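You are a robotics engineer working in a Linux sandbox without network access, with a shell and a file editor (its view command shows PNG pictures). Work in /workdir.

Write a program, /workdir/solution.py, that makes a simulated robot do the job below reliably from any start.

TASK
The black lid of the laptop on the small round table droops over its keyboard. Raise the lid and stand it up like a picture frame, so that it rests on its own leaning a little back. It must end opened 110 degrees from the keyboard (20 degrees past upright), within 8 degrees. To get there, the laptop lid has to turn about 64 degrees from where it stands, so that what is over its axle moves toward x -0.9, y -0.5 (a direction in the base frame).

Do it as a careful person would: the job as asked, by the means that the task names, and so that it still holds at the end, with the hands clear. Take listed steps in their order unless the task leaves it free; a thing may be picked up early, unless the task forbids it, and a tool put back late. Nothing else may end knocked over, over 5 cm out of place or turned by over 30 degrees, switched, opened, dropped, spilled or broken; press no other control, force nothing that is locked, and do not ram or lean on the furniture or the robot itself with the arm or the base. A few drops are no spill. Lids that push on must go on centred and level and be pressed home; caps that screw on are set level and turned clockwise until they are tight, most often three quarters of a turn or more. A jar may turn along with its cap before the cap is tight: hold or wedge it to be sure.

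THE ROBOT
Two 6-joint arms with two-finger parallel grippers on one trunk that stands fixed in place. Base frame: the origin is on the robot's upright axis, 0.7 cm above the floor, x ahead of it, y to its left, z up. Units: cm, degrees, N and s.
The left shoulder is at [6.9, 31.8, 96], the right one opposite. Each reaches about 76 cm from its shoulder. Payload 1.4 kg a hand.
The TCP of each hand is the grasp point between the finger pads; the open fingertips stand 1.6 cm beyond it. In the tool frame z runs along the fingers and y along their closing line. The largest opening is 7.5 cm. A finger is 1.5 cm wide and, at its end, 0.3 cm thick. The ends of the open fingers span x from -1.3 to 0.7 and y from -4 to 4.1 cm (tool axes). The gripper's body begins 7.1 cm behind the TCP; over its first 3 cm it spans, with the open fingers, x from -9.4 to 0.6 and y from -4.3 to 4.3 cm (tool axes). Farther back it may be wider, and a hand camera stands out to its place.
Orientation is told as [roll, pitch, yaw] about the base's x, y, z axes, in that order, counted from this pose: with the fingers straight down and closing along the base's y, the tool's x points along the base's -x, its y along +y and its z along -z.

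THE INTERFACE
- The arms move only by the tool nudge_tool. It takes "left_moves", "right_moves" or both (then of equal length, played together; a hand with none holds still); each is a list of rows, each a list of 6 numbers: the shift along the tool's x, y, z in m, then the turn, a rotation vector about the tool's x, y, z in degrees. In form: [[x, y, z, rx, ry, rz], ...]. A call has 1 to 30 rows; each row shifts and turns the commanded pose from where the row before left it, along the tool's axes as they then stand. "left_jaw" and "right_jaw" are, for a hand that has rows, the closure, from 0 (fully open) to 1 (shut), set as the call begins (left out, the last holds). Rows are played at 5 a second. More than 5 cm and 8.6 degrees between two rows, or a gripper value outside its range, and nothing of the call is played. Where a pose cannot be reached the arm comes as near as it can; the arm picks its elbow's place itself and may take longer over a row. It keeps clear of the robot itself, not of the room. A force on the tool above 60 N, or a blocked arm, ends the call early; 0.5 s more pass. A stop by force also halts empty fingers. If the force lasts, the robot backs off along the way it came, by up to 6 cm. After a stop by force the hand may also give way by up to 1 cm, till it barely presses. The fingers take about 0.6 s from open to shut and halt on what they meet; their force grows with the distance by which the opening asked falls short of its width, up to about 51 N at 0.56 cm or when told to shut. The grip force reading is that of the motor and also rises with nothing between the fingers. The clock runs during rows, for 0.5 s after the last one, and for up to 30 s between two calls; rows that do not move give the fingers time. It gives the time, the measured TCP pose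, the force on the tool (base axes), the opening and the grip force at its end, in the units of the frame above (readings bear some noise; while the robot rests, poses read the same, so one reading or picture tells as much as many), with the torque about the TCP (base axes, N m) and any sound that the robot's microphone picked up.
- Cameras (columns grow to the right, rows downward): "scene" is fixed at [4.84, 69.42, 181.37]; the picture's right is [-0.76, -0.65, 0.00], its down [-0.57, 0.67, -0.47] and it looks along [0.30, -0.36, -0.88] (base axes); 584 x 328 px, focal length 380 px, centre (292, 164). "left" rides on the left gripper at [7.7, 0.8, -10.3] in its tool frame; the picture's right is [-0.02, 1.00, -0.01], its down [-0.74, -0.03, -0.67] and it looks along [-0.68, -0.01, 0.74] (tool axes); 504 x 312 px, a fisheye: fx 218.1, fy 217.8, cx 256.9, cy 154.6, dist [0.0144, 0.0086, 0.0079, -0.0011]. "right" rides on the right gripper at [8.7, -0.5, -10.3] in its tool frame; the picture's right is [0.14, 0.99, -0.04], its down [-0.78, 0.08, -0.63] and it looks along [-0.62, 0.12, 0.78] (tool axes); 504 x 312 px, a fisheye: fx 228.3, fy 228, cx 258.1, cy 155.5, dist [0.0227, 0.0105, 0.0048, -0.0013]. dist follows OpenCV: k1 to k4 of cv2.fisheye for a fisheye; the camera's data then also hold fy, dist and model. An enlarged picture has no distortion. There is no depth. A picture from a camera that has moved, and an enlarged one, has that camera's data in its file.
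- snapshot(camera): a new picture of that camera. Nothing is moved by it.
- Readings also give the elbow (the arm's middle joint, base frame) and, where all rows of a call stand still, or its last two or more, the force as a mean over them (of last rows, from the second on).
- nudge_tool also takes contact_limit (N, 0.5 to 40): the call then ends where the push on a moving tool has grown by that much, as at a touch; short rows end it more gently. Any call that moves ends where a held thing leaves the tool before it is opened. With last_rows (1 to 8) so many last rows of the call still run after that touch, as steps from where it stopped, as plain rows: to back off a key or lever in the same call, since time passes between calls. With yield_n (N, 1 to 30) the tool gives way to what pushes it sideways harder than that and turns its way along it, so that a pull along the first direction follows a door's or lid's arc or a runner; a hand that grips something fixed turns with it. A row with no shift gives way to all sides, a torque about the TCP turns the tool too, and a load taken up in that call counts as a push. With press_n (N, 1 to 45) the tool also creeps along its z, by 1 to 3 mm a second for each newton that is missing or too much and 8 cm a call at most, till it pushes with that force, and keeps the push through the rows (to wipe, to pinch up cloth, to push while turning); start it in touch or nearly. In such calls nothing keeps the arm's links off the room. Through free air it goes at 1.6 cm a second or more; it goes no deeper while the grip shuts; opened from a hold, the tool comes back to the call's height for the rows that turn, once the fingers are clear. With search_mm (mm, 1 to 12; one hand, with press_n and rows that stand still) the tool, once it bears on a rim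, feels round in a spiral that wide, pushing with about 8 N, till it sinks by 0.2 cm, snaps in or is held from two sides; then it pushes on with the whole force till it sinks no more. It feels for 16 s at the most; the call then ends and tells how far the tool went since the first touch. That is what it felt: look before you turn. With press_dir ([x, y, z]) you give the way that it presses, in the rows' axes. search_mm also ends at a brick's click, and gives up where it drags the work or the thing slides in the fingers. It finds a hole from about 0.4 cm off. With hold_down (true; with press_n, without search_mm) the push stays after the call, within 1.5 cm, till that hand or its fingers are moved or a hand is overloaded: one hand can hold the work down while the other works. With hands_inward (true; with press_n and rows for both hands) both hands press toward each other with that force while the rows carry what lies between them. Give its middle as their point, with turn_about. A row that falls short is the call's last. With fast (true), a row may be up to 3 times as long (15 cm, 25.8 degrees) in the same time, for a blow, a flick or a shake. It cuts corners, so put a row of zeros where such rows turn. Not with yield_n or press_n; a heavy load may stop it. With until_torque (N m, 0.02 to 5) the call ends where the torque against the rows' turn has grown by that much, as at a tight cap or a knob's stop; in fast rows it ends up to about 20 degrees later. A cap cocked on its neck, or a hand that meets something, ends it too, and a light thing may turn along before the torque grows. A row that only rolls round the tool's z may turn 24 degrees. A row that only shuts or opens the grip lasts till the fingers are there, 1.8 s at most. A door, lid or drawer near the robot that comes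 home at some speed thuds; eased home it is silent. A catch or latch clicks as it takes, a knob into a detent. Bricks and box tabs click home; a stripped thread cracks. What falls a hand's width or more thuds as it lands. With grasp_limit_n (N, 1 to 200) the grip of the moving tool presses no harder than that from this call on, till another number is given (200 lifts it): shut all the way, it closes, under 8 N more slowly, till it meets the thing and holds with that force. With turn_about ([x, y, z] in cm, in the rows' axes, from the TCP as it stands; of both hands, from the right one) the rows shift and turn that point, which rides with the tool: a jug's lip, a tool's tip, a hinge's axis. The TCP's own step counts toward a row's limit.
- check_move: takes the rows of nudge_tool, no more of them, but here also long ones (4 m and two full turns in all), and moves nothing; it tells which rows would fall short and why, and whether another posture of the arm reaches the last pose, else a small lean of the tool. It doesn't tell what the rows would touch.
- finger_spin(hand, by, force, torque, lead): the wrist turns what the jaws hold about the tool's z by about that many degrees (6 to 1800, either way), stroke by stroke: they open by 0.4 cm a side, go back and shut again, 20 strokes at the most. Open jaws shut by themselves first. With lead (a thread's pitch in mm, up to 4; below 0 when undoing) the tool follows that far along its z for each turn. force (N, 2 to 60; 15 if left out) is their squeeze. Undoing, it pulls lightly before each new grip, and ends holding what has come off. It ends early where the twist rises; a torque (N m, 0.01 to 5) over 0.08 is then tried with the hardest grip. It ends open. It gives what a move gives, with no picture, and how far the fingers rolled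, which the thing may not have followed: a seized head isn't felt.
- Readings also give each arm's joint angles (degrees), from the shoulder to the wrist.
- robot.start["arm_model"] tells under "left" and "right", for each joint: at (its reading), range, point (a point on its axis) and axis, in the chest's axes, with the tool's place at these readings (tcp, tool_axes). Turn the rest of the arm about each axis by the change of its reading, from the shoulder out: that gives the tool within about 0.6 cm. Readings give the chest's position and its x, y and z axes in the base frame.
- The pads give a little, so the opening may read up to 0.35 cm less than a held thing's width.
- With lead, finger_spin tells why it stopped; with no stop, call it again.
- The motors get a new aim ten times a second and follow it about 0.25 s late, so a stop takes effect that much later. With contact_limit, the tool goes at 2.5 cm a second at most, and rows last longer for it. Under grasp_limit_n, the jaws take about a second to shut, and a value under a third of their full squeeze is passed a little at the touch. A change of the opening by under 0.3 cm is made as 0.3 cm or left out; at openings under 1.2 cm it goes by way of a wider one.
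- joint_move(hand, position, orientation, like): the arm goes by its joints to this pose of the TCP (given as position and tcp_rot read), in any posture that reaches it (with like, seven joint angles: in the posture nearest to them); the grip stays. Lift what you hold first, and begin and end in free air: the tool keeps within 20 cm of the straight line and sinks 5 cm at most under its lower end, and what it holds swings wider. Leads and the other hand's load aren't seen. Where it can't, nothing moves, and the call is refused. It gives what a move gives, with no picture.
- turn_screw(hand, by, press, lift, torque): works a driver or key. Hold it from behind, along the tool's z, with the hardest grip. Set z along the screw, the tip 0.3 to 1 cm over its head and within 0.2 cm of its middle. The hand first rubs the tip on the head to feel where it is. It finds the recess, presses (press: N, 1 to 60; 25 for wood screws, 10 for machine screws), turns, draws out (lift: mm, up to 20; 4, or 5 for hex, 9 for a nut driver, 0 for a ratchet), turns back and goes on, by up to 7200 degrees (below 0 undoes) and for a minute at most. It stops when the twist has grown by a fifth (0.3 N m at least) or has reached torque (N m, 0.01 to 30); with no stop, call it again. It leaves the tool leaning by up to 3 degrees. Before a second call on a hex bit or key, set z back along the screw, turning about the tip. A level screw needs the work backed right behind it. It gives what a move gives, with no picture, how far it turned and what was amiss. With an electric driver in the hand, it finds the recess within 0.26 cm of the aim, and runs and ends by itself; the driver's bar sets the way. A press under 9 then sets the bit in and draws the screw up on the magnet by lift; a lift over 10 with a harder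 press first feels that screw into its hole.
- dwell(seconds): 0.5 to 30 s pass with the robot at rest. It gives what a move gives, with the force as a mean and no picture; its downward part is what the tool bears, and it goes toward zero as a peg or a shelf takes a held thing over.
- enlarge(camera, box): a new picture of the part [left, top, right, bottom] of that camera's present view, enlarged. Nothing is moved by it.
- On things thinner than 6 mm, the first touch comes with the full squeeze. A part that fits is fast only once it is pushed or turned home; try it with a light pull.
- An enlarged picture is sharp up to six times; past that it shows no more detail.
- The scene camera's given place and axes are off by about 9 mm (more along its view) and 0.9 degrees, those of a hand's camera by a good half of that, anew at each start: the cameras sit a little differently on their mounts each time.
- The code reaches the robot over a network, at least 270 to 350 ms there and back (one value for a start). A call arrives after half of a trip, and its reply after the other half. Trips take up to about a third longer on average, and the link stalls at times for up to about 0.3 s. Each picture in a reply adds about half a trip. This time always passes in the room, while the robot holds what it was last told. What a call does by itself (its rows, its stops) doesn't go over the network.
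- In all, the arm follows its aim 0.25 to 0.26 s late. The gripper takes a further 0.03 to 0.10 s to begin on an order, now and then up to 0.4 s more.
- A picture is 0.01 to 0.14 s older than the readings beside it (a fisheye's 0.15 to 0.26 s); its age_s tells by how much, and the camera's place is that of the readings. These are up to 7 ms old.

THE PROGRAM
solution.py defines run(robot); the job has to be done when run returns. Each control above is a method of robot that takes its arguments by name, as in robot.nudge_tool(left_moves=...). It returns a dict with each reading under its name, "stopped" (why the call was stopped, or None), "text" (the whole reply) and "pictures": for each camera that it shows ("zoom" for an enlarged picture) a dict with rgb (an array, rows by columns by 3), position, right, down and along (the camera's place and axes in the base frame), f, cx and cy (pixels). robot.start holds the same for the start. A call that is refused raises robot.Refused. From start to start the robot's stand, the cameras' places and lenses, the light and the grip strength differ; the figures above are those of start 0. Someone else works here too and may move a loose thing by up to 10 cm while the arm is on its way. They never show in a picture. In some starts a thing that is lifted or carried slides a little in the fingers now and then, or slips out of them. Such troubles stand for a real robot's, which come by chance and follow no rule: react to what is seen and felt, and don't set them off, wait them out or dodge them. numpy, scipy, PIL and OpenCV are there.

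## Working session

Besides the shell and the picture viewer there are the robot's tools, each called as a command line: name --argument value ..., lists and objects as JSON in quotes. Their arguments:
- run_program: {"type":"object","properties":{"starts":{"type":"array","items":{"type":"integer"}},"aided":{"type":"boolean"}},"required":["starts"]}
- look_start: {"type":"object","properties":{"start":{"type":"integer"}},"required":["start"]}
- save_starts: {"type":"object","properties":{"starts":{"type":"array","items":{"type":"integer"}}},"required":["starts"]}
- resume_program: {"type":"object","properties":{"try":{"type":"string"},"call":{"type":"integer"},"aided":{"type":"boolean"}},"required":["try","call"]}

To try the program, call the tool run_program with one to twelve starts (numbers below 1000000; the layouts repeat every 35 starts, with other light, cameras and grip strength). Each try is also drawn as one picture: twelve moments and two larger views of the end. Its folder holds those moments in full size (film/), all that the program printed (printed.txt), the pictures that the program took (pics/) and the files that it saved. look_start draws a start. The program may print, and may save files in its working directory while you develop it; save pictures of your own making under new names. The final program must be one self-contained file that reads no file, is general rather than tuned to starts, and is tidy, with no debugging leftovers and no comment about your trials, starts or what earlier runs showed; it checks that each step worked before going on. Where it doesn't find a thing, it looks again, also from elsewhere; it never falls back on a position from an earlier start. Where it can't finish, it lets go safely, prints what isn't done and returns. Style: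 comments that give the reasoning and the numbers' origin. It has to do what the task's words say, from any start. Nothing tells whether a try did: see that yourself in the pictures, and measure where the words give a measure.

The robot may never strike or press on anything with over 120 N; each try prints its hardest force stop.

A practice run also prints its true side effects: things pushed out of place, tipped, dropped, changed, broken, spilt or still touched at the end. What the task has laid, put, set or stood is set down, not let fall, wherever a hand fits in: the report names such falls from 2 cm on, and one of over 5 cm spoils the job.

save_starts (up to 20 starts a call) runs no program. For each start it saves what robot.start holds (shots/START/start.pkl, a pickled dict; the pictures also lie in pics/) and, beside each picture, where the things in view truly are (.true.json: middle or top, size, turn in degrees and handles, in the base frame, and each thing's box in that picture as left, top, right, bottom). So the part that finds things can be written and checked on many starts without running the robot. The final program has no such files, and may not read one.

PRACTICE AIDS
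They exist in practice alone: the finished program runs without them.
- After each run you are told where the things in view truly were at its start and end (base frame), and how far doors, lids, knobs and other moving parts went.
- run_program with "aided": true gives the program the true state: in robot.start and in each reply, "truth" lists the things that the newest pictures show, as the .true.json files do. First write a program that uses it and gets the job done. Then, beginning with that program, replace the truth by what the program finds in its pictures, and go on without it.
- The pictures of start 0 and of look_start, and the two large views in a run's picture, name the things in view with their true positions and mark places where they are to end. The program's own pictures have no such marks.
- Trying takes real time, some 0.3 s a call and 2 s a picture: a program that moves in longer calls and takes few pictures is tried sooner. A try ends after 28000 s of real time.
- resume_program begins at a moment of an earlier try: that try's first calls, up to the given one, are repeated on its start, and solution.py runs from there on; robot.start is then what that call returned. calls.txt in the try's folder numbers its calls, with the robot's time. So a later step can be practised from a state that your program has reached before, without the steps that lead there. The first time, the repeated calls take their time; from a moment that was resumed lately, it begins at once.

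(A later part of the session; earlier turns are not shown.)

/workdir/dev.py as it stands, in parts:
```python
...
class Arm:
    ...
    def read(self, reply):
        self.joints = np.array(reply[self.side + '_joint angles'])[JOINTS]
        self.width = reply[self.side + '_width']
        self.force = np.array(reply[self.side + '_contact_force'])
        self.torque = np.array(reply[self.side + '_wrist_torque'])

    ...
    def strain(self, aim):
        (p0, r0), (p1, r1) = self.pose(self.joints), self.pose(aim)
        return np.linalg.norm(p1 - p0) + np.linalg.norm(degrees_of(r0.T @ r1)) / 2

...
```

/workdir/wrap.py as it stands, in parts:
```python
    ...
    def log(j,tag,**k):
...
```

run_program --starts '[42,44,54,46,68,69,45,53,34,57,51,58]' --aided true

```text
start 42: the program ran to its end; ended at 759 s after 426 calls; force stops 0; side effects: blue driver was pushed out of place; laptop was pushed out of place; red driver was pushed out of place; usb cable was pushed out of place; picture: runs/039_start42/film.png
truly, at the start (base frame, cm): laptop lid middle [54.4, 40.1, 84.6], turned to 46.4 degrees (shut 0.0, open 130.0); parts carton middle [29.3, 61.7, 79.8], turned 145.0 degrees; parts box lid middle [34.8, 53.8, 79.4], turned 125.0 degrees; small parts box middle [34.8, 53.8, 77.1], turned 125.0 degrees; water bottle middle [46.7, 64.6, 88.3], turned -176.0 degrees; bottle cap middle [46.7, 64.6, 103.1], turned -176.0 degrees; small screwdriver middle [22.8, 32.6, 75.4], turned -34.0 degrees; supplies carton middle [65.7, -33.7, 62.3], turned 131.0 degrees
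truly, at the end (base frame, cm): laptop lid middle [20.9, 29.7, 87.3], turned to 94.5 degrees (shut 0.0, open 130.0); laptop power key middle [21.5, 42.9, 76.3], slid to -0.0 (shut 0.0, open 0.1); bottle cap middle [46.7, 64.6, 103.1], turned -176.0 degrees; small screwdriver middle [18.5, 32.1, 75.4], turned -180.0 degrees; laptop middle [33.1, 33.8, 75.5], turned -161.0 degrees; adapter lead middle [39.0, 12.8, 75.5]; parts box lid middle [34.6, 54.7, 79.4], turned 119.0 degrees; laptop cable plug middle [35.6, 18.3, 75.5], turned -161.0 degrees; usb adapter middle [45.3, 9.8, 74.5], turned 63.0 degrees; parts carton middle [29.3, 61.7, 79.8], turned 145.0 degrees; small parts box middle [34.6, 54.7, 77.1], turned 119.0 degrees; water bottle middle [46.7, 64.6, 88.3], turned -176.0 degrees; usb cable middle [60.4, 25.9, 75.2]
truly, parts that move: laptop lid turns from 0 (shut) to 130 (open) degrees: 46.4 at the start, 9.7 to 97.3 on the way, 94.5 at the end; laptop power key slides from 0 (shut) to 1 (open) mm: -0 at the start, -0 to -0 on the way, -0 at the end
A step was halted: stopped in row 1 (left hand): the arm was blocked (hand on something outside); the commanded pose is now the measured one
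A step was halted: the arms went slack
A step was halted: the arms went slack
A step was halted: stopped in row 13 (right hand): the arm was blocked (hand on something outside); the commanded pose is now the measured one
A step was halted: the arms went slack
Not done: the steps have run out. The lid was last at 95 degrees, and the laptop 27 cm from its place.
T0 46(0 0)0|L-2 46(0 0)0|14(-20 2)-2|W 13(-20 2)-2|D-2 12(-20 2)-2|D-2 10(-24 2)-5|W 12(-26 4)-6|P 12(-26 4)-6|P 11(-26 4)-8|P 94(-26 4)-9|P 94(-26 4)-9|P 94(-26 4)-9|P 94(-26 4)-9|P 94(-26 4)-9|P 94(-26 4)-9|P 94(-26 4)-9|P 94(-26 4)-9|P 94(-26 4)-9|P 94(-26 4)-9|P 94(-26 4)-9|P 94(-26 4)-9|P 94(-26 4)-9| err 10.1 3.1 0.4 2.3 49.7 sh 0.12 cpu 95

start 44: the program ran to its end; ended at 306 s after 170 calls; force stops 0; side effects: none; picture: runs/039_start44/film.png
truly, at the start (base frame, cm): laptop lid middle [51.5, 39.7, 86.0], turned to 64.4 degrees (shut 0.0, open 130.0); parts carton middle [32.9, 65.9, 78.8], turned 93.0 degrees; parts box lid middle [35.8, 55.4, 78.8], turned 122.0 degrees; small parts box middle [35.8, 55.4, 76.6], turned 122.0 degrees; water bottle middle [43.4, 62.5, 87.8], turned 131.0 degrees; bottle cap middle [43.4, 62.5, 102.6], turned 131.0 degrees; supplies carton middle [65.2, -32.8, 61.8], turned 131.0 degrees; small screwdriver middle [22.6, 30.7, 74.8], turned -13.0 degrees; small screwdriver middle [26.5, 25.9, 74.8], turned 169.0 degrees
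truly, at the end (base frame, cm): laptop lid middle [43.4, 34.4, 86.3], turned to 106.4 degrees (shut 0.0, open 130.0); bottle cap middle [43.4, 62.5, 102.6], turned 131.0 degrees; water bottle middle [43.4, 62.5, 87.8], turned 131.0 degrees; laptop cable plug middle [61.7, 26.4, 75.0], turned -153.0 degrees; adapter lead middle [65.1, 21.2, 74.2]; parts box lid middle [35.8, 55.4, 78.8], turned 122.0 degrees
truly, parts that move: laptop lid turns from 0 (shut) to 130 (open) degrees: 64.4 at the start, 64 to 106.4 on the way, 106.4 at the end; laptop power key slides from 0 (shut) to 1 (open) mm: -0 at the start, -0 to -0 on the way, -0 at the end
Done: the lid stands at 108 degrees.
T14 64(0 0)0|L-2 64(0 0)0|64(-13 -1)1|L-2 64(-13 -1)1|64(-21 -2)2|P 103(-22 -2)5|P 106(-23 -2)5|G 106(-23 -2)5|106(-1 -1)-1| err 1.6 0.8 0.5 0.8 1.6 sh 0.59 cpu 50

start 54: the program ran to its end; ended at 275 s after 164 calls; force stops 0; side effects: none; picture: runs/039_start54/film.png
truly, at the start (base frame, cm): laptop lid middle [57.7, 36.9, 84.6], turned to 46.8 degrees (shut 0.0, open 130.0); parts carton middle [31.5, 57.4, 79.2], turned 143.0 degrees; parts box lid middle [39.3, 51.3, 79.3], turned 141.0 degrees; water bottle middle [51.2, 57.3, 88.2], turned 123.0 degrees; bottle cap middle [51.2, 57.3, 103.1], turned 123.0 degrees; supplies carton middle [68.7, -37.0, 62.2], turned 131.0 degrees; small screwdriver middle [22.8, 25.4, 75.3], turned 15.0 degrees
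truly, at the end (base frame, cm): laptop lid middle [45.7, 30.4, 86.6], turned to 107.9 degrees (shut 0.0, open 130.0); bottle cap middle [51.2, 57.3, 103.1], turned 123.0 degrees; water bottle middle [51.2, 57.3, 88.2], turned 123.0 degrees; parts box lid middle [39.3, 51.3, 79.3], turned 141.0 degrees; laptop cable plug middle [64.2, 22.6, 75.4], turned -153.0 degrees; adapter lead middle [67.4, 17.0, 75.1]; laptop power key middle [46.6, 44.8, 76.2], slid to -0.0 (shut 0.0, open 0.1); small screwdriver middle [33.9, 16.6, 75.3], turned -173.0 degrees
truly, parts that move: laptop lid turns from 0 (shut) to 130 (open) degrees: 46.8 at the start, 40.9 to 108.2 on the way, 107.9 at the end; laptop power key slides from 0 (shut) to 1 (open) mm: -0 at the start, -0 to -0 on the way, -0 at the end
Done: the lid stands at 109 degrees.
T8 47(0 0)0|L-2 47(0 0)0|43(-8 -1)1|L-2 43(-8 -1)1|42(-15 -1)3|L-2 42(-15 -1)3|41(-21 -2)4|P 108(-21 -2)4|G 108(-21 -2)4|108(-2 0)0| err 1.0 1.1 0.8 1.5 2.3 sh 0.63 cpu 54

start 46: the program ran to its end; ended at 200 s after 107 calls; force stops 0; side effects: none; picture: runs/039_start46/film.png
truly, at the start (base frame, cm): laptop lid middle [63.9, -3.4, 84.4], turned to 45.7 degrees (shut 0.0, open 130.0); parts carton middle [55.0, 29.8, 78.9], turned 55.0 degrees; parts box lid middle [58.9, 20.5, 79.2], turned 106.0 degrees; small parts box middle [58.9, 20.5, 76.9], turned 106.0 degrees; adapter lead middle [61.3, -24.8, 74.9]; small screwdriver middle [34.3, 7.3, 75.3], turned -111.0 degrees; small screwdriver middle [34.2, -6.1, 75.3], turned 101.0 degrees; usb adapter middle [65.6, -28.1, 71.6], turned 8.0 degrees; water bottle middle [76.8, 16.6, 88.1], turned 136.0 degrees; laptop middle [67.7, -4.5, 75.3],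 turned 165.0 degrees; bottle cap middle [76.8, 16.6, 103.0], turned 136.0 degrees; usb cable middle [76.6, -14.4, 74.8]
truly, at the end (base frame, cm): laptop lid middle [52.5, -0.8, 86.1], turned to 113.4 degrees (shut 0.0, open 130.0); bottle cap middle [76.8, 16.6, 103.0], turned 136.0 degrees; laptop cable plug middle [62.4, -19.0, 75.3], turned 167.0 degrees; adapter lead middle [62.3, -25.1, 74.6]; parts box lid middle [58.9, 20.5, 79.2], turned 106.0 degrees; water bottle middle [76.8, 16.6, 88.1], turned 136.0 degrees; laptop power key middle [63.5, 9.2, 76.1], slid to -0.0 (shut 0.0, open 0.1)
truly, parts that move: laptop lid turns from 0 (shut) to 130 (open) degrees: 45.7 at the start, 45.3 to 113.4 on the way, 113.4 at the end; laptop power key slides from 0 (shut) to 1 (open) mm: -0 at the start, -0 to -0 on the way, -0 at the end
Done: the lid stands at 114 degrees.
T10 46(0 0)0|W 71(1 0)2|P 95(1 0)2|P 113(1 0)2| err 0.8 0.9 0.4 0.7 0.7 sh 0.57 cpu 27

start 68: the program ran to its end; ended at 834 s after 442 calls; force stops 0; side effects: laptop was pushed out of place; usb cable was pushed out of place; picture: runs/039_start68/film.png
truly, at the start (base frame, cm): laptop lid middle [66.0, -1.6, 84.7], turned to 45.7 degrees (shut 0.0, open 130.0); small screwdriver middle [35.2, 12.5, 75.6], turned -90.0 degrees; parts box lid middle [59.4, 20.5, 79.5], turned 109.0 degrees; small parts box middle [59.4, 20.5, 77.2], turned 109.0 degrees; parts carton middle [63.4, 30.3, 79.5], turned 158.0 degrees; adapter lead middle [65.5, -23.1, 75.1]; small screwdriver middle [37.2, 3.3, 75.6], turned 129.0 degrees; water bottle middle [73.4, 24.1, 88.4], turned 53.0 degrees; bottle cap middle [73.4, 24.1, 103.3], turned 53.0 degrees; laptop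 middle [70.0, -2.3, 75.6], turned 170.0 degrees
truly, at the end (base frame, cm): laptop lid middle [53.9, -8.8, 87.5], turned to 91.2 degrees (shut 0.0, open 130.0); laptop power key middle [48.4, 3.0, 76.4], slid to -0.0 (shut 0.0, open 0.1); bottle cap middle [73.4, 24.2, 103.3], turned 52.0 degrees; laptop middle [62.7, -0.3, 75.6], turned -136.0 degrees; small screwdriver middle [37.2, 3.3, 75.6], turned 129.0 degrees; parts box lid middle [61.5, 22.9, 79.5], turned 132.0 degrees; small screwdriver middle [35.2, 12.5, 75.6], turned -90.0 degrees; water bottle middle [73.4, 24.2, 88.4], turned 52.0 degrees; small parts box middle [61.5, 22.9, 77.2], turned 132.0 degrees; adapter lead middle [75.2, -18.7, 75.3]; parts carton middle [63.4, 30.3, 79.5], turned 158.0 degrees
truly, parts that move: laptop lid turns from 0 (shut) to 130 (open) degrees: 45.7 at the start, 45.4 to 91.5 on the way, 91.2 at the end; laptop power key slides from 0 (shut) to 1 (open) mm: -0 at the start, -0 to -0 on the way, -0 at the end
A step was halted: stopped in row 1 (left hand): the arm was blocked (arm near the other arm); the commanded pose is now the measured one
A step was halted: the arms went slack
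A step was halted: stopped in row 1 (left hand): the arm was blocked (hand on something outside); the commanded pose is now the measured one
A step was halted: the arms went slack
A step was halted: stopped in row 3 (right hand): the arm was blocked (hand on something outside); the commanded pose is now the measured one
A step was halted: the arms went slack
A step was halted: stopped in row 13 (right hand): the arm was blocked (forearm on the other arm); the commanded pose is now the measured one
Not done: the laptop cannot be made out. The lid was last at 92 degrees, and the laptop 9 cm from its place.
T23 46(0 0)0|W 67(1 2)-1|P 71(-1 2)28|L-3 71(-1 2)28|70(-3 0)25|P 81(-4 1)27|D-8 80(-9 -2)41|P 91(-11 -3)53|P 91(-7 -2)53|D-8 91(-10 -4)60|D-8 91(-11 -6)62|P 91(-12 -5)64|P 91(-12 -3)64|P 91(-11 -2)63|D-8 91(-10 -2)63|D-8 91(-10 -2)64|D-8 91(-10 -1)65|P 91(-10 -1)60|P 91(-10 -1)59|P 91(-10 0)59|P 91(-8 0)53| err 1.2 1.4 0.4 0.6 2.2 sh 0.24 cpu 93

start 69: the program ran to its end; ended at 175 s after 97 calls; force stops 0; side effects: none; picture: runs/039_start69/film.png
truly, at the start (base frame, cm): laptop lid middle [65.5, 0.5, 83.4], turned to 48.7 degrees (shut 0.0, open 130.0); parts carton middle [52.3, 31.9, 77.6], turned 138.0 degrees; small screwdriver middle [34.5, 15.8, 73.8], turned -51.0 degrees; parts box lid middle [59.6, 24.8, 77.8], turned 77.0 degrees; small parts box middle [59.6, 24.8, 75.5], turned 77.0 degrees; small screwdriver middle [39.2, -4.4, 73.8], turned 128.0 degrees; adapter lead middle [65.8, -21.1, 73.5]; water bottle middle [72.7, 22.0, 86.7], turned 105.0 degrees; usb adapter middle [70.3, -23.9, 70.3], turned 14.0 degrees; bottle cap middle [72.7, 22.0, 101.6], turned 105.0 degrees
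truly, at the end (base frame, cm): laptop lid middle [55.7, 1.7, 85.0], turned to 109.5 degrees (shut 0.0, open 130.0); bottle cap middle [72.7, 22.0, 101.6], turned 105.0 degrees; laptop cable plug middle [66.7, -15.3, 73.9], turned 173.0 degrees; adapter lead middle [67.2, -21.3, 73.2]; water bottle middle [72.7, 22.0, 86.7], turned 105.0 degrees; parts box lid middle [59.6, 24.8, 77.8], turned 77.0 degrees
truly, parts that move: laptop lid turns from 0 (shut) to 130 (open) degrees: 48.7 at the start, 48.4 to 109.5 on the way, 109.5 at the end
Done: the lid stands at 110 degrees.
T24 49(0 0)0|W 65(0 0)0|P 110(1 0)2| err 0.6 1.1 0.1 0.2 0.9 sh 0.81 cpu 25

start 45: the program ran to its end; ended at 713 s after 397 calls; force stops 1, the hardest at 66 N; side effects: red driver on the floor; blue driver on the floor; blue driver was pushed out of place; laptop was pushed out of place; red driver was pushed out of place; cable adapter was pushed out of place; picture: runs/039_start45/film.png
truly, at the start (base frame, cm): laptop lid middle [63.5, 1.9, 84.4], turned to 51.0 degrees (shut 0.0, open 130.0); parts carton middle [53.9, 34.1, 78.6], turned 126.0 degrees; parts box lid middle [56.4, 24.5, 78.6], turned 101.0 degrees; small parts box middle [56.4, 24.5, 76.3], turned 101.0 degrees; small screwdriver middle [31.6, 15.4, 74.5], turned -86.0 degrees; adapter lead middle [65.2, -19.7, 74.2]; small screwdriver middle [38.2, 3.6, 74.5], turned 146.0 degrees; water bottle middle [72.3, 26.3, 87.5], turned 123.0 degrees; bottle cap middle [72.3, 26.3, 102.3], turned 123.0 degrees; laptop middle [68.3, 1.4, 74.6], turned 174.0 degrees
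truly, at the end (base frame, cm): laptop lid middle [16.2, 14.7, 79.9], turned to 56.9 degrees (shut 0.0, open 130.0); usb adapter middle [32.2, -10.5, 74.5], turned 116.0 degrees; usb cable middle [56.1, -5.2, 74.5]; adapter lead middle [26.2, -7.4, 74.6]; laptop cable plug middle [24.1, -1.5, 74.1], turned -175.0 degrees; laptop middle [26.3, 14.1, 73.6], turned -176.0 degrees; parts box lid middle [56.4, 24.5, 78.6], turned 101.0 degrees; small parts box middle [56.4, 24.5, 76.3], turned 101.0 degrees; parts carton middle [53.9, 34.1, 78.6], turned 126.0 degrees; usb plug middle [76.7, 0.4, 74.3], turned 79.0 degrees; laptop power key middle [18.7, 25.9, 69.2], slid to -0.0 (shut 0.0, open 0.1); water bottle middle [72.3, 26.3, 87.5], turned 123.0 degrees; bottle cap middle [72.3, 26.3, 102.3], turned 123.0 degrees
truly, parts that move: laptop lid turns from 0 (shut) to 130 (open) degrees: 51 at the start, 50.7 to 60.4 on the way, 56.9 at the end; laptop power key slides from 0 (shut) to 1 (open) mm: -0 at the start, -0 to -0 on the way, -0 at the end
A step was halted: stopped in row 7 (right hand): the force on the tool passed its limit at 66 N (the readings are from after the stop); the commanded pose is now the measured one
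A step was halted: stopped in row 3 (right hand): the arm was blocked (hand on something outside); the commanded pose is now the measured one
A step was halted: stopped in row 3 (right hand): the arm was blocked (hand on something outside); the commanded pose is now the measured one
A step was halted: stopped in row 3 (right hand): the arm was blocked (hand on something outside); the commanded pose is now the measured one
A step was halted: stopped in row 3 (right hand): the arm was blocked (hand on something outside); the commanded pose is now the measured one
A step was halted: the arms went slack
A step was halted: stopped in row 3 (right hand): the arm was blocked (hand on something outside); the commanded pose is now the measured one
A step was halted: stopped in row 3 (right hand): the arm was blocked (hand on something outside); the commanded pose is now the measured one
A step was halted: stopped in row 3 (right hand): the arm was blocked (hand on something outside); the commanded pose is now the measured one
A step was halted: the arms went slack
Not done: the laptop cannot be made out. The lid was last at 110 degrees, and the laptop 39 cm from its place.
T3 51(0 0)0|W 59(0 0)-4|D+0 58(-6 0)-2|D-3 58(-11 1)-3|W 59(-11 1)-3|P 60(-21 1)-6|P 60(-21 1)-6|P 60(-30 3)-5|P 60(-32 4)-10|P 60(-33 5)-14|P 60(-33 5)-13|P 59(-33 6)-12|P 59(-33 6)-12|P 59(-33 6)-12|P 59(-35 6)-15|P 59(-35 7)-15|P 58(-36 7)-14|P 58(-36 8)-12|P 58(-37 9)-12|P 57(-42 8)6| err 3.3 5.8 6.3 1.1 18.9 sh 0.24 cpu 85

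start 53: the program ran to its end; ended at 188 s after 107 calls; force stops 0; side effects: none; picture: runs/039_start53/film.png
truly, at the start (base frame, cm): laptop lid middle [62.4, -5.1, 84.7], turned to 45.7 degrees (shut 0.0, open 130.0); parts carton middle [52.1, 27.0, 79.5], turned 127.0 degrees; parts box lid middle [56.8, 18.0, 79.5], turned 113.0 degrees; small parts box middle [56.8, 18.0, 77.2], turned 113.0 degrees; small screwdriver middle [32.4, -9.4, 75.5], turned 133.0 degrees; adapter lead middle [61.8, -26.6, 75.1]; laptop cable plug middle [61.1, -20.6, 75.6], turned 170.0 degrees; small screwdriver middle [31.4, 4.1, 75.5], turned -118.0 degrees; water bottle middle [72.8, 18.4, 88.4], turned 113.0 degrees; bottle cap middle [72.8, 18.4, 103.3], turned 113.0 degrees; usb cable middle [72.8, -17.0, 75.5]; laptop middle [66.4, -5.8, 75.6], turned 170.0 degrees
truly, at the end (base frame, cm): laptop lid middle [53.4, -4.3, 86.5], turned to 112.2 degrees (shut 0.0, open 130.0); bottle cap middle [72.8, 18.4, 103.3], turned 113.0 degrees; parts box lid middle [56.8, 18.0, 79.5], turned 113.0 degrees; laptop cable plug middle [65.9, -20.6, 75.6], turned 176.0 degrees; water bottle middle [72.8, 18.4, 88.4], turned 113.0 degrees; adapter lead middle [67.0, -26.4, 74.4]
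truly, parts that move: laptop lid turns from 0 (shut) to 130 (open) degrees: 45.7 at the start, 45.4 to 112.2 on the way, 112.2 at the end
Done: the lid stands at 113 degrees.
T29 46(0 0)0|W 68(0 1)1|P 112(3 1)6| err 1.1 0.3 0.6 1.1 0.9 sh 0.74 cpu 25

start 34: the program ran to its end; ended at 511 s after 297 calls; force stops 0; side effects: none; picture: runs/039_start34/film.png
truly, at the start (base frame, cm): laptop lid middle [65.5, 0.5, 83.4], turned to 48.7 degrees (shut 0.0, open 130.0); parts carton middle [52.3, 31.9, 77.6], turned 138.0 degrees; parts box lid middle [59.6, 24.8, 77.8], turned 77.0 degrees; small screwdriver middle [34.5, 15.8, 73.8], turned -51.0 degrees; small parts box middle [59.6, 24.8, 75.5], turned 77.0 degrees; small screwdriver middle [39.2, -4.4, 73.8], turned 128.0 degrees; adapter lead middle [65.8, -21.1, 73.5]; water bottle middle [72.7, 22.0, 86.7], turned 105.0 degrees; bottle cap middle [72.7, 22.0, 101.6], turned 105.0 degrees
truly, at the end (base frame, cm): laptop lid middle [52.5, 3.0, 85.0], turned to 109.4 degrees (shut 0.0, open 130.0); bottle cap middle [72.7, 22.0, 101.6], turned 105.0 degrees; adapter lead middle [63.1, -20.7, 73.8]; laptop cable plug middle [63.1, -14.3, 73.9], turned 171.0 degrees; water bottle middle [72.7, 22.0, 86.7], turned 105.0 degrees; parts box lid middle [59.6, 24.8, 77.8], turned 77.0 degrees; small screwdriver middle [40.3, -4.1, 73.8], turned -47.0 degrees
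truly, parts that move: laptop lid turns from 0 (shut) to 130 (open) degrees: 48.7 at the start, 48.3 to 109.7 on the way, 109.4 at the end; laptop power key slides from 0 (shut) to 1 (open) mm: -0 at the start, -0 to -0 on the way, -0 at the end
A step was halted: stopped in row 2 (left hand): the held thing left the tool; the commanded pose is now the measured one
Done: the lid stands at 110 degrees.
T23 49(0 0)0|W 55(0 0)1|R-0 55(0 0)1|R-6 55(0 0)1|54(-3 -2)-9|D+2 54(-8 0)3|D-2 54(-13 1)7|W 65(-13 1)7|P 69(-13 1)7|P 110(-13 1)8|G 110(-13 1)8|109(-2 1)1| err 0.7 0.2 0.0 1.0 0.6 sh 0.70 cpu 60

start 57: the program ran to its end; ended at 589 s after 332 calls; force stops 0; side effects: laptop was pushed out of place; picture: runs/039_start57/film.png
truly, at the start (base frame, cm): laptop lid middle [57.5, -10.7, 85.1], turned to 62.4 degrees (shut 0.0, open 130.0); laptop cable plug middle [56.9, -26.7, 74.3], turned 163.0 degrees; adapter lead middle [56.8, -32.8, 73.8]; parts carton middle [61.2, 22.1, 78.3], turned 72.0 degrees; small screwdriver middle [29.2, -14.1, 74.1], turned 64.0 degrees; parts box lid middle [56.0, 12.2, 78.1], turned 98.0 degrees; small parts box middle [56.0, 12.2, 75.9], turned 98.0 degrees; usb adapter middle [61.0, -36.2, 70.6], turned 6.0 degrees; small screwdriver middle [32.2, 7.3, 74.1], turned -48.0 degrees; laptop middle [63.9, -12.7, 74.2], turned 163.0 degrees; usb cable middle [71.4, -24.0, 73.8]; water bottle middle [72.0, 7.0, 87.1], turned 27.0 degrees; bottle cap middle [72.0, 7.0, 101.9], turned 27.0 degrees
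truly, at the end (base frame, cm): laptop lid middle [53.2, -11.9, 84.0], turned to 51.2 degrees (shut 0.0, open 130.0); adapter lead middle [52.8, -33.6, 73.3]; laptop cable plug middle [52.6, -27.5, 74.3], turned 169.0 degrees; usb adapter middle [56.2, -36.6, 68.9], turned -12.0 degrees; usb cable middle [69.8, -26.9, 72.4]; laptop middle [58.0, -12.8, 74.2], turned 169.0 degrees; usb plug middle [80.9, -14.0, 73.9], turned 86.0 degrees; bottle cap middle [72.0, 7.0, 101.9], turned 27.0 degrees; small screwdriver middle [29.2, -14.1, 74.1], turned 64.0 degrees; water bottle middle [72.0, 7.0, 87.1], turned 27.0 degrees
truly, parts that move: laptop lid turns from 0 (shut) to 130 (open) degrees: 62.4 at the start, 51.2 to 62.7 on the way, 51.2 at the end
A step was halted: stopped in row 1 (right hand): the arm was blocked (hand on something outside); the commanded pose is now the measured one
A step was halted: stopped in row 3 (right hand): the arm was blocked (hand on something outside); the commanded pose is now the measured one
A step was halted: stopped in row 3 (right hand): the arm was blocked (hand on something outside); the commanded pose is now the measured one
A step was halted: stopped in row 3 (right hand): the arm was blocked (hand on something outside); the commanded pose is now the measured one
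A step was halted: stopped in row 3 (right hand): the arm was blocked (hand on something outside); the commanded pose is now the measured one
A step was halted: stopped in row 3 (right hand): the arm was blocked (hand on something outside); the commanded pose is now the measured one
A step was halted: stopped in row 10 (right hand): the arm was blocked (hand on something outside); the commanded pose is now the measured one
A step was halted: stopped in row 1 (right hand): the arm was blocked (hand on something outside); the commanded pose is now the measured one
Not done: the left hand cannot get behind the lid. The lid was last at 49 degrees, and the laptop 6 cm from its place.
T0 62(0 0)0|W 63(0 0)-1|D+0 62(-6 0)3|D-6 61(-11 0)8|P 61(-12 0)10|P 60(-12 0)10|P 60(-12 0)10|P 60(-12 0)10|P 59(-12 0)10|P 59(-12 0)10|P 58(-12 0)10|P 57(-11 0)11|W 57(-11 0)11|P 57(-11 0)11|P 56(-11 0)12|P 55(-8 -2)12|D-2 54(-7 -2)9|D-2 53(-6 -2)8|D+0 53(-6 -2)6|D+0 51(-6 -2)6| err 0.4 0.6 0.2 0.8 2.6 sh 0.75 cpu 61

start 51: the program ran to its end; ended at 719 s after 385 calls; force stops 0; side effects: laptop was pushed out of place; picture: runs/039_start51/film.png
truly, at the start (base frame, cm): laptop lid middle [63.4, -2.0, 84.5], turned to 61.0 degrees (shut 0.0, open 130.0); parts carton middle [55.9, 29.8, 78.0], turned 131.0 degrees; parts box lid middle [58.1, 19.6, 77.7], turned 104.0 degrees; small parts box middle [58.1, 19.6, 75.4], turned 104.0 degrees; small screwdriver middle [38.1, 11.0, 73.7], turned -33.0 degrees; small screwdriver middle [38.0, -2.8, 73.7], turned 144.0 degrees; adapter lead middle [65.8, -23.9, 73.3]; laptop cable plug middle [64.9, -17.8, 73.8], turned 171.0 degrees; water bottle middle [75.8, 18.2, 86.6], turned 66.0 degrees; bottle cap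 middle [75.8, 18.2, 101.5], turned 66.0 degrees; usb cable middle [76.7, -14.4, 73.7]; laptop middle [69.8, -2.9, 73.8], turned 171.0 degrees
truly, at the end (base frame, cm): laptop lid middle [42.3, -6.0, 85.3], turned to 103.7 degrees (shut 0.0, open 130.0); adapter lead middle [59.2, -25.5, 72.7]; laptop cable plug middle [56.2, -20.1, 73.8], turned -164.0 degrees; bottle cap middle [75.8, 18.2, 101.5], turned 66.0 degrees; laptop power key middle [47.6, 7.0, 74.6], slid to -0.0 (shut 0.0, open 0.1); usb adapter middle [64.6, -27.3, 69.1], turned 0.0 degrees; small screwdriver middle [38.1, 11.0, 73.7], turned -33.0 degrees
truly, parts that move: laptop lid turns from 0 (shut) to 130 (open) degrees: 61 at the start, 55.6 to 103.7 on the way, 103.7 at the end; laptop power key slides from 0 (shut) to 1 (open) mm: -0 at the start, -0 to -0 on the way, -0 at the end
A step was halted: stopped in row 3 (right hand): the arm was blocked (hand on something outside); the commanded pose is now the measured one
A step was halted: the arms went slack
A step was halted: the arms went slack
A step was halted: stopped in row 14 (right hand): the arm was blocked (hand on something outside); the commanded pose is now the measured one
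A step was halted: stopped in row 12 (right hand): the arm was blocked (hand on something outside); the commanded pose is now the measured one
A step was halted: stopped in row 13 (right hand): the arm was blocked (hand on something outside); the commanded pose is now the measured one
A step was halted: stopped in row 13 (right hand): the arm was blocked (hand on something outside); the commanded pose is now the measured one
A step was halted: stopped in row 3 (right hand): the arm was blocked (hand on something outside); the commanded pose is now the measured one
A step was halted: stopped in row 3 (right hand): the arm was blocked (hand on something outside); the commanded pose is now the measured one
A step was halted: the fingertip has not found the palm rest
A step was halted: the fingertip has not found the palm rest
A step was halted: the fingertip has not found the palm rest
A step was halted: the fingertip has not found the palm rest
Not done: the steps have run out. The lid was last at 104 degrees, and the laptop 13 cm from its place.
T37 61(0 0)0|W 61(0 0)1|D+2 60(-4 0)9|D-2 60(-10 -3)18|P 59(-9 -4)16|W 59(-9 -4)16|D-2 59(-9 -4)16|P 59(-9 -3)15|D-2 58(-13 -3)16|P 58(-13 -3)16|P 57(-13 -3)16|P 57(-13 -3)16|P 57(-13 -3)16|P 56(-13 -3)16|P 56(-11 -3)13|W 56(-11 -3)13|P 104(-13 -3)15| err 1.0 0.4 1.0 0.4 1.4 sh 0.57 cpu 91

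start 58: the program ran to its end; ended at 480 s after 265 calls; force stops 2, the hardest at 64 N; side effects: blue driver on the floor; red driver was pushed out of place; blue driver was pushed out of place; laptop was pushed out of place; adapter lead was pushed out of place; usb cable was pushed out of place; picture: runs/039_start58/film.png
truly, at the start (base frame, cm): laptop lid middle [60.1, -1.8, 83.6], turned to 48.0 degrees (shut 0.0, open 130.0); parts carton middle [55.0, 30.7, 78.4], turned 114.0 degrees; parts box lid middle [53.0, 20.0, 78.1], turned 101.0 degrees; small parts box middle [53.0, 20.0, 75.8], turned 101.0 degrees; adapter lead middle [60.9, -23.4, 73.7]; laptop cable plug middle [59.9, -17.4, 74.2], turned 173.0 degrees; small screwdriver middle [33.5, -2.2, 74.1], turned 146.0 degrees; small screwdriver middle [29.2, 7.1, 74.1], turned -43.0 degrees; water bottle middle [68.7, 19.2, 87.0], turned 142.0 degrees; bottle cap middle [68.7, 19.2, 101.9], turned 142.0 degrees; laptop middle [64.4, -2.3, 74.2], turned 173.0 degrees; usb cable middle [72.3, -11.6, 74.0]
truly, at the end (base frame, cm): laptop lid middle [17.3, 14.3, 82.6], turned to 55.4 degrees (shut 0.0, open 130.0); laptop cable plug middle [23.2, -1.6, 74.6], turned -178.0 degrees; laptop middle [25.3, 13.9, 74.2], turned -178.0 degrees; adapter lead middle [23.8, -8.0, 74.1]; usb adapter middle [26.2, -13.9, 70.8], turned -33.0 degrees; usb cable middle [46.5, -17.6, 73.0]
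truly, parts that move: laptop lid turns from 0 (shut) to 130 (open) degrees: 48 at the start, 47.7 to 57.2 on the way, 55.4 at the end
A step was halted: stopped in row 2 (left hand): the held thing left the tool; the commanded pose is now the measured one
A step was halted: the arms went slack
A step was halted: stopped in row 13 (right hand): the force on the tool passed its limit at 64 N (the readings are from after the stop); the commanded pose is now the measured one
A step was halted: the arms went slack
A step was halted: stopped in row 12 (right hand): the force on the tool passed its limit at 60 N (the readings are from after the stop); the commanded pose is now the measured one
Not done: the laptop cannot be made out. The lid was last at 65 degrees, and the laptop 39 cm from its place.
T11 48(0 0)0|W 57(0 0)-3|D-2 57(-7 0)-3|D-2 55(-12 0)-4|P 55(-19 0)-8|P 56(-26 1)-13|P 56(-31 5)-24|P 56(-27 6)-15|P 56(-27 6)-15|P 56(-27 6)-15|P 56(-27 6)-15|P 56(-41 11)8|P 56(-40 11)8| err 3.7 4.8 2.1 1.5 21.8 sh 0.34 cpu 56
```

```bash
cd /workdir && cat > an4.py <<'EOF'
import pickle,sys,numpy as np,dev,re
np.set_printoptions(precision=0,suppress=True,linewidth=220)
def S(x): return ' '.join('%.0f'%v for v in np.ravel(x)).replace('-0 ','0 ')
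def load(r): return pickle.load(open(f'runs/{r}/moves.pkl','rb'))
def show(r,a,b,sides=('left','right'),log=True):
    st,M=load(r);A={s:dev.Arm(st,s) for s in sides};lines=open(f'runs/{r}/log.txt').read().split('\n')
    for i in range(a,min(b,len(M))):
        m=M[i];kw,rep=m['calls'][-1];o=f"{i} n{sum(len(k.get('left_moves') or k['right_moves']) for k,_ in m['calls'])}"
        for s,arm in A.items():
            if s in m['goals']:
                arm.read(rep);g=m['goals'][s];o+=f" {s[0].upper()} q[{S(arm.joints)}] lag[{S(g-arm.joints)}] st{arm.strain(g):.0f} F[{S(arm.force)}]"
        print(o,(rep['stopped'] or '')[8:50])
        if log and i+1<len(M):
            for l in lines[m['line']:M[i+1]['line']]: print('      ',l.split(' F [')[0])
def stops(r): return [i for i,m in enumerate(load(r)[1]) if m['calls'] and m['calls'][-1][1]['stopped']]
if __name__=='__main__':
    r=sys.argv[1];i=stops(r)[0] if sys.argv[2]=='s' else int(sys.argv[2]);show(r,i-int(sys.argv[3]),i+int(sys.argv[4]),*map(eval,sys.argv[5:]))
EOF
python an4.py 039_start57 s 4 17 "['right']"; echo; python an4.py 039_start51 s 6 2 "['right']"; echo; python an4.py 039_start45 s 12 2
```

```text
83 n3 R q[-10 62 90 4 31 13] lag[1 9 3 -1 27 -9] st28 F[-8 -4 33] 
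       pull j4 59 s 49 T 0 sh 100 est 60 r 218 f -19 h -12 z -0 w7.5 0.0
84 n3 R q[-10 63 89 5 31 13] lag[1 9 3 -3 27 -9] st28 F[-11 -2 34] 
       pull j4 61 s 50 T 6 sh 100 est 60 r 218 f -20 h -11 z -1 w7.5 0.0
85 n3 R q[-10 63 89 5 31 13] lag[1 9 2 -4 28 -9] st28 F[-8 -4 32] 
       pull j4 64 s 50 T 10 sh 100 est 60 r 218 f -19 h -10 z -1 w7.5 0.0
86 n3 R q[-10 62 89 5 31 13] lag[1 9 2 -5 28 -9] st29 F[-10 -3 33] 
       pull j4 67 s 50 T 15 sh 100 est 60 r 219 f -18 h -9 z 1 w7.5 0.0
87 n3 R q[-10 62 89 6 27 15] lag[1 9 2 -7 33 -10] st33 F[0 0 1] in row 1 (right hand): the arm was blocked
88 n1 
89 n4 
90 n5 
       off  w7.5 0.0
91 n5 
92 n5 
       sight 61(-12 0)10 err [ 0.3  0.4 -0.2 -0.5 -0.3] shares [0.81 0.85]
93 n5 
94 n5 
95 n4 
96 n3 
97 n9 R q[-10 64 85 13 30 10] lag[2 9 2 -5 23 -8] st25 F[-12 -4 31] 
98 n6 
       straddled skew 51 est 61 r 222 w7.5 0.0
99 n3 R q[-10 64 84 15 26 12] lag[2 10 3 -8 32 -10] st32 F[0 0 1] in row 3 (right hand): the arm was blocked
100 n1 
101 n4 
102 n5 
       off  w7.5 0.0
103 n5 

83 n14 R q[-2 92 24 37 29 15] lag[1 10 6 -2 23 -7] st30 F[-2 -6 30] 
84 n6 
       straddled skew 45 est 62 r 241 w7.5 0.0
85 n4 R q[-2 92 28 33 29 15] lag[1 13 2 2 27 -8] st35 F[0 -5 30] 
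       pull j4 40 s 38 T 0 sh 100 est 62 r 240 f -28 h -1 z -2 w7.5 0.0
86 n2 R q[-2 92 27 34 28 15] lag[1 12 4 1 27 -8] st35 F[-3 -4 31] 
       pull j4 43 s 35 T 0 sh 100 est 62 r 238 f -28 h -1 z -1 w7.5 0.0
87 n3 R q[-2 92 26 35 28 15] lag[1 12 5 -1 28 -8] st35 F[-5 -4 30] 
       pull j4 46 s 38 T 5 sh 100 est 62 r 239 f -29 h -0 z -1 w7.5 0.0
88 n3 R q[-2 92 27 34 28 15] lag[1 12 4 -1 28 -8] st35 F[-6 -5 32] 
       pull j4 48 s 39 T 10 sh 100 est 63 r 239 f -29 h 0 z -1 w7.5 0.0
89 n3 R q[-2 90 29 33 24 17] lag[1 14 1 -1 34 -10] st39 F[-10 1 6] in row 3 (right hand): the arm was blocked
90 n1 

122 n2 L q[47 45 56 65 94 -54] lag[1 3 4 6 -4 1] st13 F[1 1 9] R q[6 69 77 -12 49 29] lag[-1 10 5 12 17 -6] st33 F[-5 2 28] 
       pull j4 71 s 33 T 35 sh 100 est 91 r 198 f 29 h -17 z -17 w4.2 0.0
123 n4 L q[47 45 54 66 95 -54] lag[0 -1 2 -1 0 -0] st1 F[-2 3 0] 
124 n3 L q[47 45 54 66 95 -54] lag[0 -1 1 0 0 -0] st1 F[-2 4 -2] 
125 n5 L q[48 34 54 70 95 -54] lag[0 -1 0 0 0 -0] st1 F[3 -3 1] 
       off  w7.5 0.0
126 n10 R q[6 68 76 -12 48 29] lag[0 0 1 3 -7 2] st8 F[7 2 -2] 
127 n1 R q[6 67 77 -12 49 29] lag[0 -3 1 3 -9 3] st9 F[16 3 -12] 
128 n4 L q[48 19 64 66 114 -56] lag[0 -1 0 0 1 -0] st1 F[2 -3 2] 
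129 n4 L q[49 4 73 62 134 -58] lag[0 -1 1 -1 0 -0] st1 F[1 2 -2] 
       sight 60(-21 1)-6 err [-0.  -0.6 -0.2  0.2  0.7] shares [0.73 0.77]
130 n5 L q[46 18 64 65 110 -58] lag[0 1 0 0 0 -0] st1 F[-6 5 -6] 
131 n4 L q[44 32 55 69 85 -58] lag[-1 0 -1 1 0 -0] st1 F[4 -5 4] 
132 n4 L q[45 40 56 66 85 -58] lag[-1 0 0 0 0 -0] st1 F[-2 3 1] 
133 n3 L q[45 42 60 60 85 -58] lag[0 1 0 -1 0 -0] st1 F[-5 6 -0] 
134 n14 R q[7 65 82 -19 52 27] lag[0 -6 30 -19 -12 49] st40 F[4 1 1] in row 7 (right hand): the force on the to
135 n1 L q[45 42 60 60 85 -58] lag[0 0 0 0 0 0] st0 F[5 -4 1] 
```

```bash
cd /workdir && python - <<'EOF'
from an4 import *
import glob
X=[];Y=[]
for r in sorted(glob.glob('runs/03[2469]_*')):
    st,M=load(r[5:]);A={s:dev.Arm(st,s) for s in('left','right')}
    for m in M:
        rep=m['calls'][-1][1]
        if rep['stopped']:break
        for s,g in m['goals'].items(): A[s].read(rep);X.append(np.r_[np.abs(g-A[s].joints),A[s].strain(g)])
np.set_printoptions(precision=1);print(np.sort(np.array(X),axis=0)[-4:])
EOF
for s in 45 58 68; do echo == $s; grep -m2 "^sight\|^seated" runs/039_start$s/log.txt | tail -1; grep -m1 seated runs/039_start$s/log.txt| sed 's/ F \[.*//'; grep -m1 -B2 -A16 "^straddled" runs/039_start$s/log.txt | sed 's/ F \[[^]]*\]//; s/pull j4 //; s/  */ /g'; done
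```

```text
[[ 8.6 12.5  9.  26.3 28.7  8.8 37.7]
 [ 8.7 12.7  9.  26.5 28.7  8.8 37.8]
 [ 8.9 12.7  9.2 26.5 28.7  8.8 37.9]
 [ 8.9 12.7  9.5 26.8 28.8  8.9 38. ]]
== 45
sight 51(0 0)0 err [ 0.  -0.5 -0.2  0.1  0.2] shares [0.79 0.75 0.87]
seated f 141 h -114 z -3 w0.0 0.0
wedge s 480 heave 20 sh 90 lag 12 f 16 h -6 z 3 w0.0 6.6 [22. -5. 14.]
sight 59(-11 1)-3 err [-0. -0.6 -0.2 0.5 -0.1] shares [0.59 0.79]
straddled skew 53 est 58 r 221 w7.5 0.0 [-4. -2. 28.]
61 s 50 T 0 sh 100 est 58 r 220 f -4 h -9 z -5 w7.5 0.0 [-3. -1. 30.]
64 s 51 T 6 sh 100 est 58 r 221 f -5 h -9 z -5 w7.5 0.0 [-6. -1. 31.]
68 s 51 T 11 sh 100 est 58 r 221 f -5 h -9 z -6 w7.5 0.0 [-6. -0. 30.]
71 s 51 T 16 sh 100 est 59 r 220 f -2 h -9 z -5 w7.5 0.0 [-7. 2. 29.]
72 s 50 T 19 sh 100 est 62 r 216 f 3 h -8 z -5 w7.5 0.0 [-7. 0. 30.]
72 s 48 T 20 sh 100 est 63 r 213 f 8 h -8 z -5 w6.9 0.0 [-4. 1. 28.]
73 s 47 T 22 sh 100 est 66 r 210 f 10 h -9 z -6 w6.1 0.0 [-6. -0. 28.]
72 s 44 T 22 sh 100 est 70 r 209 f 13 h -9 z -6 w5.2 0.0 [-4. -0. 29.]
69 s 40 T 20 sh 100 est 72 r 210 f 14 h -9 z -6 w5.3 0.0 [-4. 0. 28.]
70 s 38 T 23 sh 100 est 73 r 209 f 15 h -9 z -5 w5.3 0.0 [-3. -1. 27.]
71 s 38 T 27 sh 100 est 74 r 209 f 16 h -9 z -5 w5.2 0.0 [-5. 1. 28.]
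72 s 36 T 30 sh 100 est 76 r 208 f 19 h -9 z -6 w5.0 0.0 [-5. 2. 28.]
71 s 34 T 32 sh 100 est 77 r 207 f 20 h -10 z -6 w4.9 0.0 [-5. -0. 27.]
71 s 33 T 35 sh 100 est 91 r 198 f 29 h -17 z -17 w4.2 0.0 [-5. 2. 28.]
off w7.5 0.0 [-5. 1. 27.]
sight 60(-21 1)-6 err [-0. -0.6 -0.2 0.2 0.7] shares [0.73 0.77]
== 58
sight 48(0 0)0 err [ 0.5 -0.1 -1.  -1.3 -0. ] shares [0.31 0.76 0.75]
seated f 148 h -111 z 10 w0.0 0.0
off w7.5 0.0 [ 2. -0. 1.]
sight 55(-12 0)-4 err [ 0.9 0. -1. -0.7 0.8] shares [0.85 0.78]
straddled skew 53 est 56 r 221 w7.5 0.0 [-5. -2. 27.]
61 s 50 T 0 sh 100 est 56 r 222 f -4 h -12 z -9 w7.5 0.0 [-6. -2. 31.]
64 s 50 T 5 sh 100 est 56 r 223 f -3 h -11 z -9 w7.5 0.0 [-7. -2. 30.]
68 s 50 T 10 sh 100 est 56 r 224 f 1 h -11 z -8 w7.5 0.0 [-6. -2. 28.]
72 s 49 T 15 sh 100 est 57 r 224 f 10 h -11 z -6 w7.5 0.0 [-6. -0. 27.]
74 s 49 T 19 sh 100 est 58 r 222 f 18 h -12 z -6 w7.5 0.0 [-7. -0. 27.]
74 s 48 T 23 sh 100 est 61 r 217 f 29 h -14 z -6 w6.9 0.0 [-4. 0. 27.]
74 s 46 T 24 sh 100 est 63 r 214 f 36 h -16 z -6 w6.0 0.0 [-5. 0. 25.]
73 s 44 T 24 sh 100 est 67 r 216 f 42 h -17 z -6 w5.1 0.0 [-4. 1. 25.]
71 s 41 T 24 sh 100 est 68 r 216 f 43 h -18 z -6 w5.0 0.0 [-4. 0. 25.]
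72 s 40 T 27 sh 100 est 77 r 206 f 51 h -29 z -21 w4.4 0.0 [ 2. 0. 22.]
off w7.5 0.0 [ 1. 1. 21.]
sight 55(-19 0)-8 err [ 0.8 0.1 -1. -0.3 0.9] shares [0.85 0.73]
straddled skew 45 est 55 r 204 w7.5 0.0 [ 1. -1. 9.]
60 s 42 T 0 sh 100 est 55 r 204 f 13 h -7 z -8 w7.5 0.0 [-2. -1. 28.]
63 s 43 T 6 sh 100 est 55 r 204 f 13 h -7 z -8 w7.5 0.0 [-4. -1. 27.]
66 s 43 T 10 sh 100 est 55 r 205 f 15 h -6 z -7 w7.5 0.0 [-5. 1. 27.]
== 68
sight 46(0 0)0 err [ 0.8 -0.4 -0.4 -0.1  0.9] shares [0.74 0.78 0.88]
seated f 146 h -112 z 11 w0.0 0.0
wedge s 600 heave 19 sh 95 lag 4 f -4 h 3 z -1 w0.0 7.3 [ 3. -3. 17.]
sight 67(1 2)-1 err [ 1.2 -0.2 -0.4 0.2 1.3] shares [0.62 0.79]
straddled skew 70 est 68 r 242 w7.5 0.0 [ 2. -3. 20.]
43 s 69 T 0 sh 100 est 69 r 244 f -12 h -9 z -1 w7.5 0.0 [-1. -2. 23.]
49 s 68 T 4 sh 100 est 70 r 244 f -13 h -8 z -1 w7.5 0.0 [-2. -2. 23.]
52 s 66 T 7 sh 100 est 71 r 245 f -14 h -7 z -1 w7.5 0.0 [-2. -2. 23.]
56 s 65 T 11 sh 100 est 72 r 247 f -14 h -7 z -1 w7.5 0.0 [ 2. -2. 24.]
58 s 64 T 15 sh 100 est 73 r 246 f -16 h -5 z -1 w7.5 0.0 [-4. -2. 24.]
59 s 63 T 19 sh 100 est 73 r 247 f -17 h -3 z -1 w7.5 0.0 [ 1. -1. 24.]
61 s 60 T 22 sh 100 est 74 r 248 f -19 h -1 z -1 w7.5 0.0 [-3. -0. 25.]
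63 s 57 T 26 sh 98 est 76 r 248 f -22 h 4 z -1 w7.5 0.0 [ 1. 0. 24.]
66 s 55 T 28 sh 95 est 77 r 247 f -26 h 7 z -1 w7.5 0.0 [ 0. 2. 24.]
68 s 52 T 30 sh 92 est 78 r 246 f -28 h 9 z -1 w7.5 0.0 [ 1. 1. 24.]
69 s 51 T 32 sh 92 est 79 r 245 f -31 h 11 z -1 w7.5 0.0 [ 1. 2. 24.]
70 s 50 T 33 sh 92 est 79 r 246 f -33 h 11 z -0 w7.1 0.0 [ 0. 2. 24.]
70 s 49 T 32 sh 92 est 80 r 246 f -34 h 11 z -1 w6.3 0.0 [ 1. 2. 24.]
70 s 50 T 31 sh 98 est 80 r 245 f -35 h 12 z -1 w5.7 0.0 [ 0. 2. 25.]
65 s 50 T 32 sh 100 est 80 r 244 f -35 h 12 z -1 w5.1 0.0 [-0. 1. 25.]
66 s 50 T 37 sh 100 est 81 r 242 f -35 h 12 z -1 w4.8 0.0 [-0. 3. 24.]
```

```bash
cd /workdir && ls -lt --time-style=+%H:%M job*.py | awk '{print $6,$7}' | tr '\n' ';'; grep -n "def \|tilt" job_ratchet.py | cut -c1-220; grep -c tilt job_*.py
```

```text
08:58 job.py;08:58 job_v5.py;08:34 job_v4.py;07:49 job_ratchet.py;07:48 job_v3.py;07:12 job_hook.py;05:49 job_old.py;10:    def views(self,laptop):
14:    def stop_pose(self,laptop,p):
16:    def tip(self,laptop):
19:    def press(self,laptop,q,force,opening=0):
22:    def seat(self,laptop,roll=68,lift=0,opening=0):
24:    def enter(self,laptop):
36:    def behind(self,laptop,h):
38:    def lever(self,laptop,torque):
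42:        def prop(roll,opening,torque):
66:    def pull(self,laptop):
75:        def felt():
107:    def restore(self,laptop,home):
118:def run(robot,look):
124:    def again(tag):
job_hook.py:0
job_old.py:0
job_ratchet.py:0
job_v3.py:0
job_v4.py:0
job_v5.py:0
```

```bash
cd /workdir && sed -n 66,106p job_ratchet.py | cut -c1-210
```

```text
    def pull(self,laptop):
        left,right=self.left,self.right;across=P['across'];hinge_axis=-laptop.axes[:,1]
        angle=laptop.angle;seat=self.seat(laptop)
        q,skew=hook_pose(left,laptop,angle,across,HOOK_SEED)
        r=left.pose(q)[1];side=-r[:,1]*2
        self.move({left:left.shifted(q,side-8*r[:,2]+2*UP),right:self.seat(laptop,lift=1.5)},{left:7.5})
        self.look('hook')
        self.move({left:left.shifted(q,side-3*r[:,2])},step=2)
        self.move({left:left.shifted(q,side+.5*r[:,2]),right:self.press(laptop,seat,[2,0,-26])},step=1.5)
        def felt():
            p,r=left.pose(left.bent());f,_,z=laptop.local(p+r@[-.3,-left.width/2,bite(skew,0)[2]])
            return np.degrees(np.arctan2(z,f)),np.hypot(f,z)
        self.move({left:q+left.lead(q,left.pose(q)[0],4*r[:,1]+3*r[:,2])},step=1.5,wait=1)
        first=radius=felt()[1];LOG(self,'straddled',skew=skew,est=felt()[0],r=first*10)
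        torque=stuck=0;shut=False
        for k in range(60):
            wanted=min(4,GOAL+1-angle)
            step=wanted*np.interp(skew,[40,65],[1,.25])
            shut=shut or torque>2.4 and skew<P['shut']
            q,skew=hook_pose(left,laptop,angle+step,across,q,shut)
            along,normal=lid_axes(angle+step);p,r=left.pose(q);pad=bite(skew,shut);span=np.hypot(2*pad[1],1.6-pad[2])/100
            near=np.clip(np.interp(skew,[35,55,68],[P['c0'],P['c1'],0])*(torque-1.5)/span,3,40)*shut
            force=(torque-near*span)*100/LID_LENGTH
            for cone in range(P['cone'],36,3):
                inward=2+max((force+near+3)*np.tan(np.radians(skew+step-cone)),.7*force)+np.clip(6*(radius-first),0,6)
                push=force*normal-inward*along
                lead=left.lead(q,p+r@pad,laptop.axes@push,near*span*hinge_axis);share=left.share(q,lead)
                if share==1: break
            grip=((force+2*near)*np.cos(np.radians(skew))+inward*np.sin(np.radians(skew)))/2
            hold=self.press(laptop,seat,[np.clip(-.45*push[0]+2,0,7.5),0,-30])
            self.move({left:q+share*lead,right:hold},{left:0 if shut else 7.5},step=1.5,wait=1,grasp_limit_n=float(max(8,grip)) if shut else 200)
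            before,(angle,radius)=angle,felt()
            LOG(self,'pull',c=cone,j4=left.aim[3],s=skew,T=torque*10,I=inward,F=force,Q=near,est=angle,r=radius*10,z=10*(self.tip(laptop)-self.spot)[2])
            torque=np.clip(share*torque+np.clip(.16*(.8*wanted-angle+before),-.55,.55),0,6.5)
            stuck=stuck+1 if angle-before<.5 and (share<1 or torque==6.5) else 0
            if GOAL-angle<1 or stuck>=3 or abs(radius-LID_LENGTH)>3.5: break
        q=left.bent();r=left.pose(q)[1];side=-r[:,1]*2*(not shut)
        self.move({left:q,right:self.press(laptop,seat,[0,0,-15])},step=2,grasp_limit_n=8)
        self.move({left:left.shifted(q,side-1*r[:,2])},{left:7.5},step=2,wait=2,grasp_limit_n=200)
        self.move({left:left.shifted(q,side-8*r[:,2]+2*UP),right:self.press(laptop,seat,[0,0,-2])},step=2);LOG(self,'off')
        self.move({right:self.seat(laptop,lift=1.5)})
```

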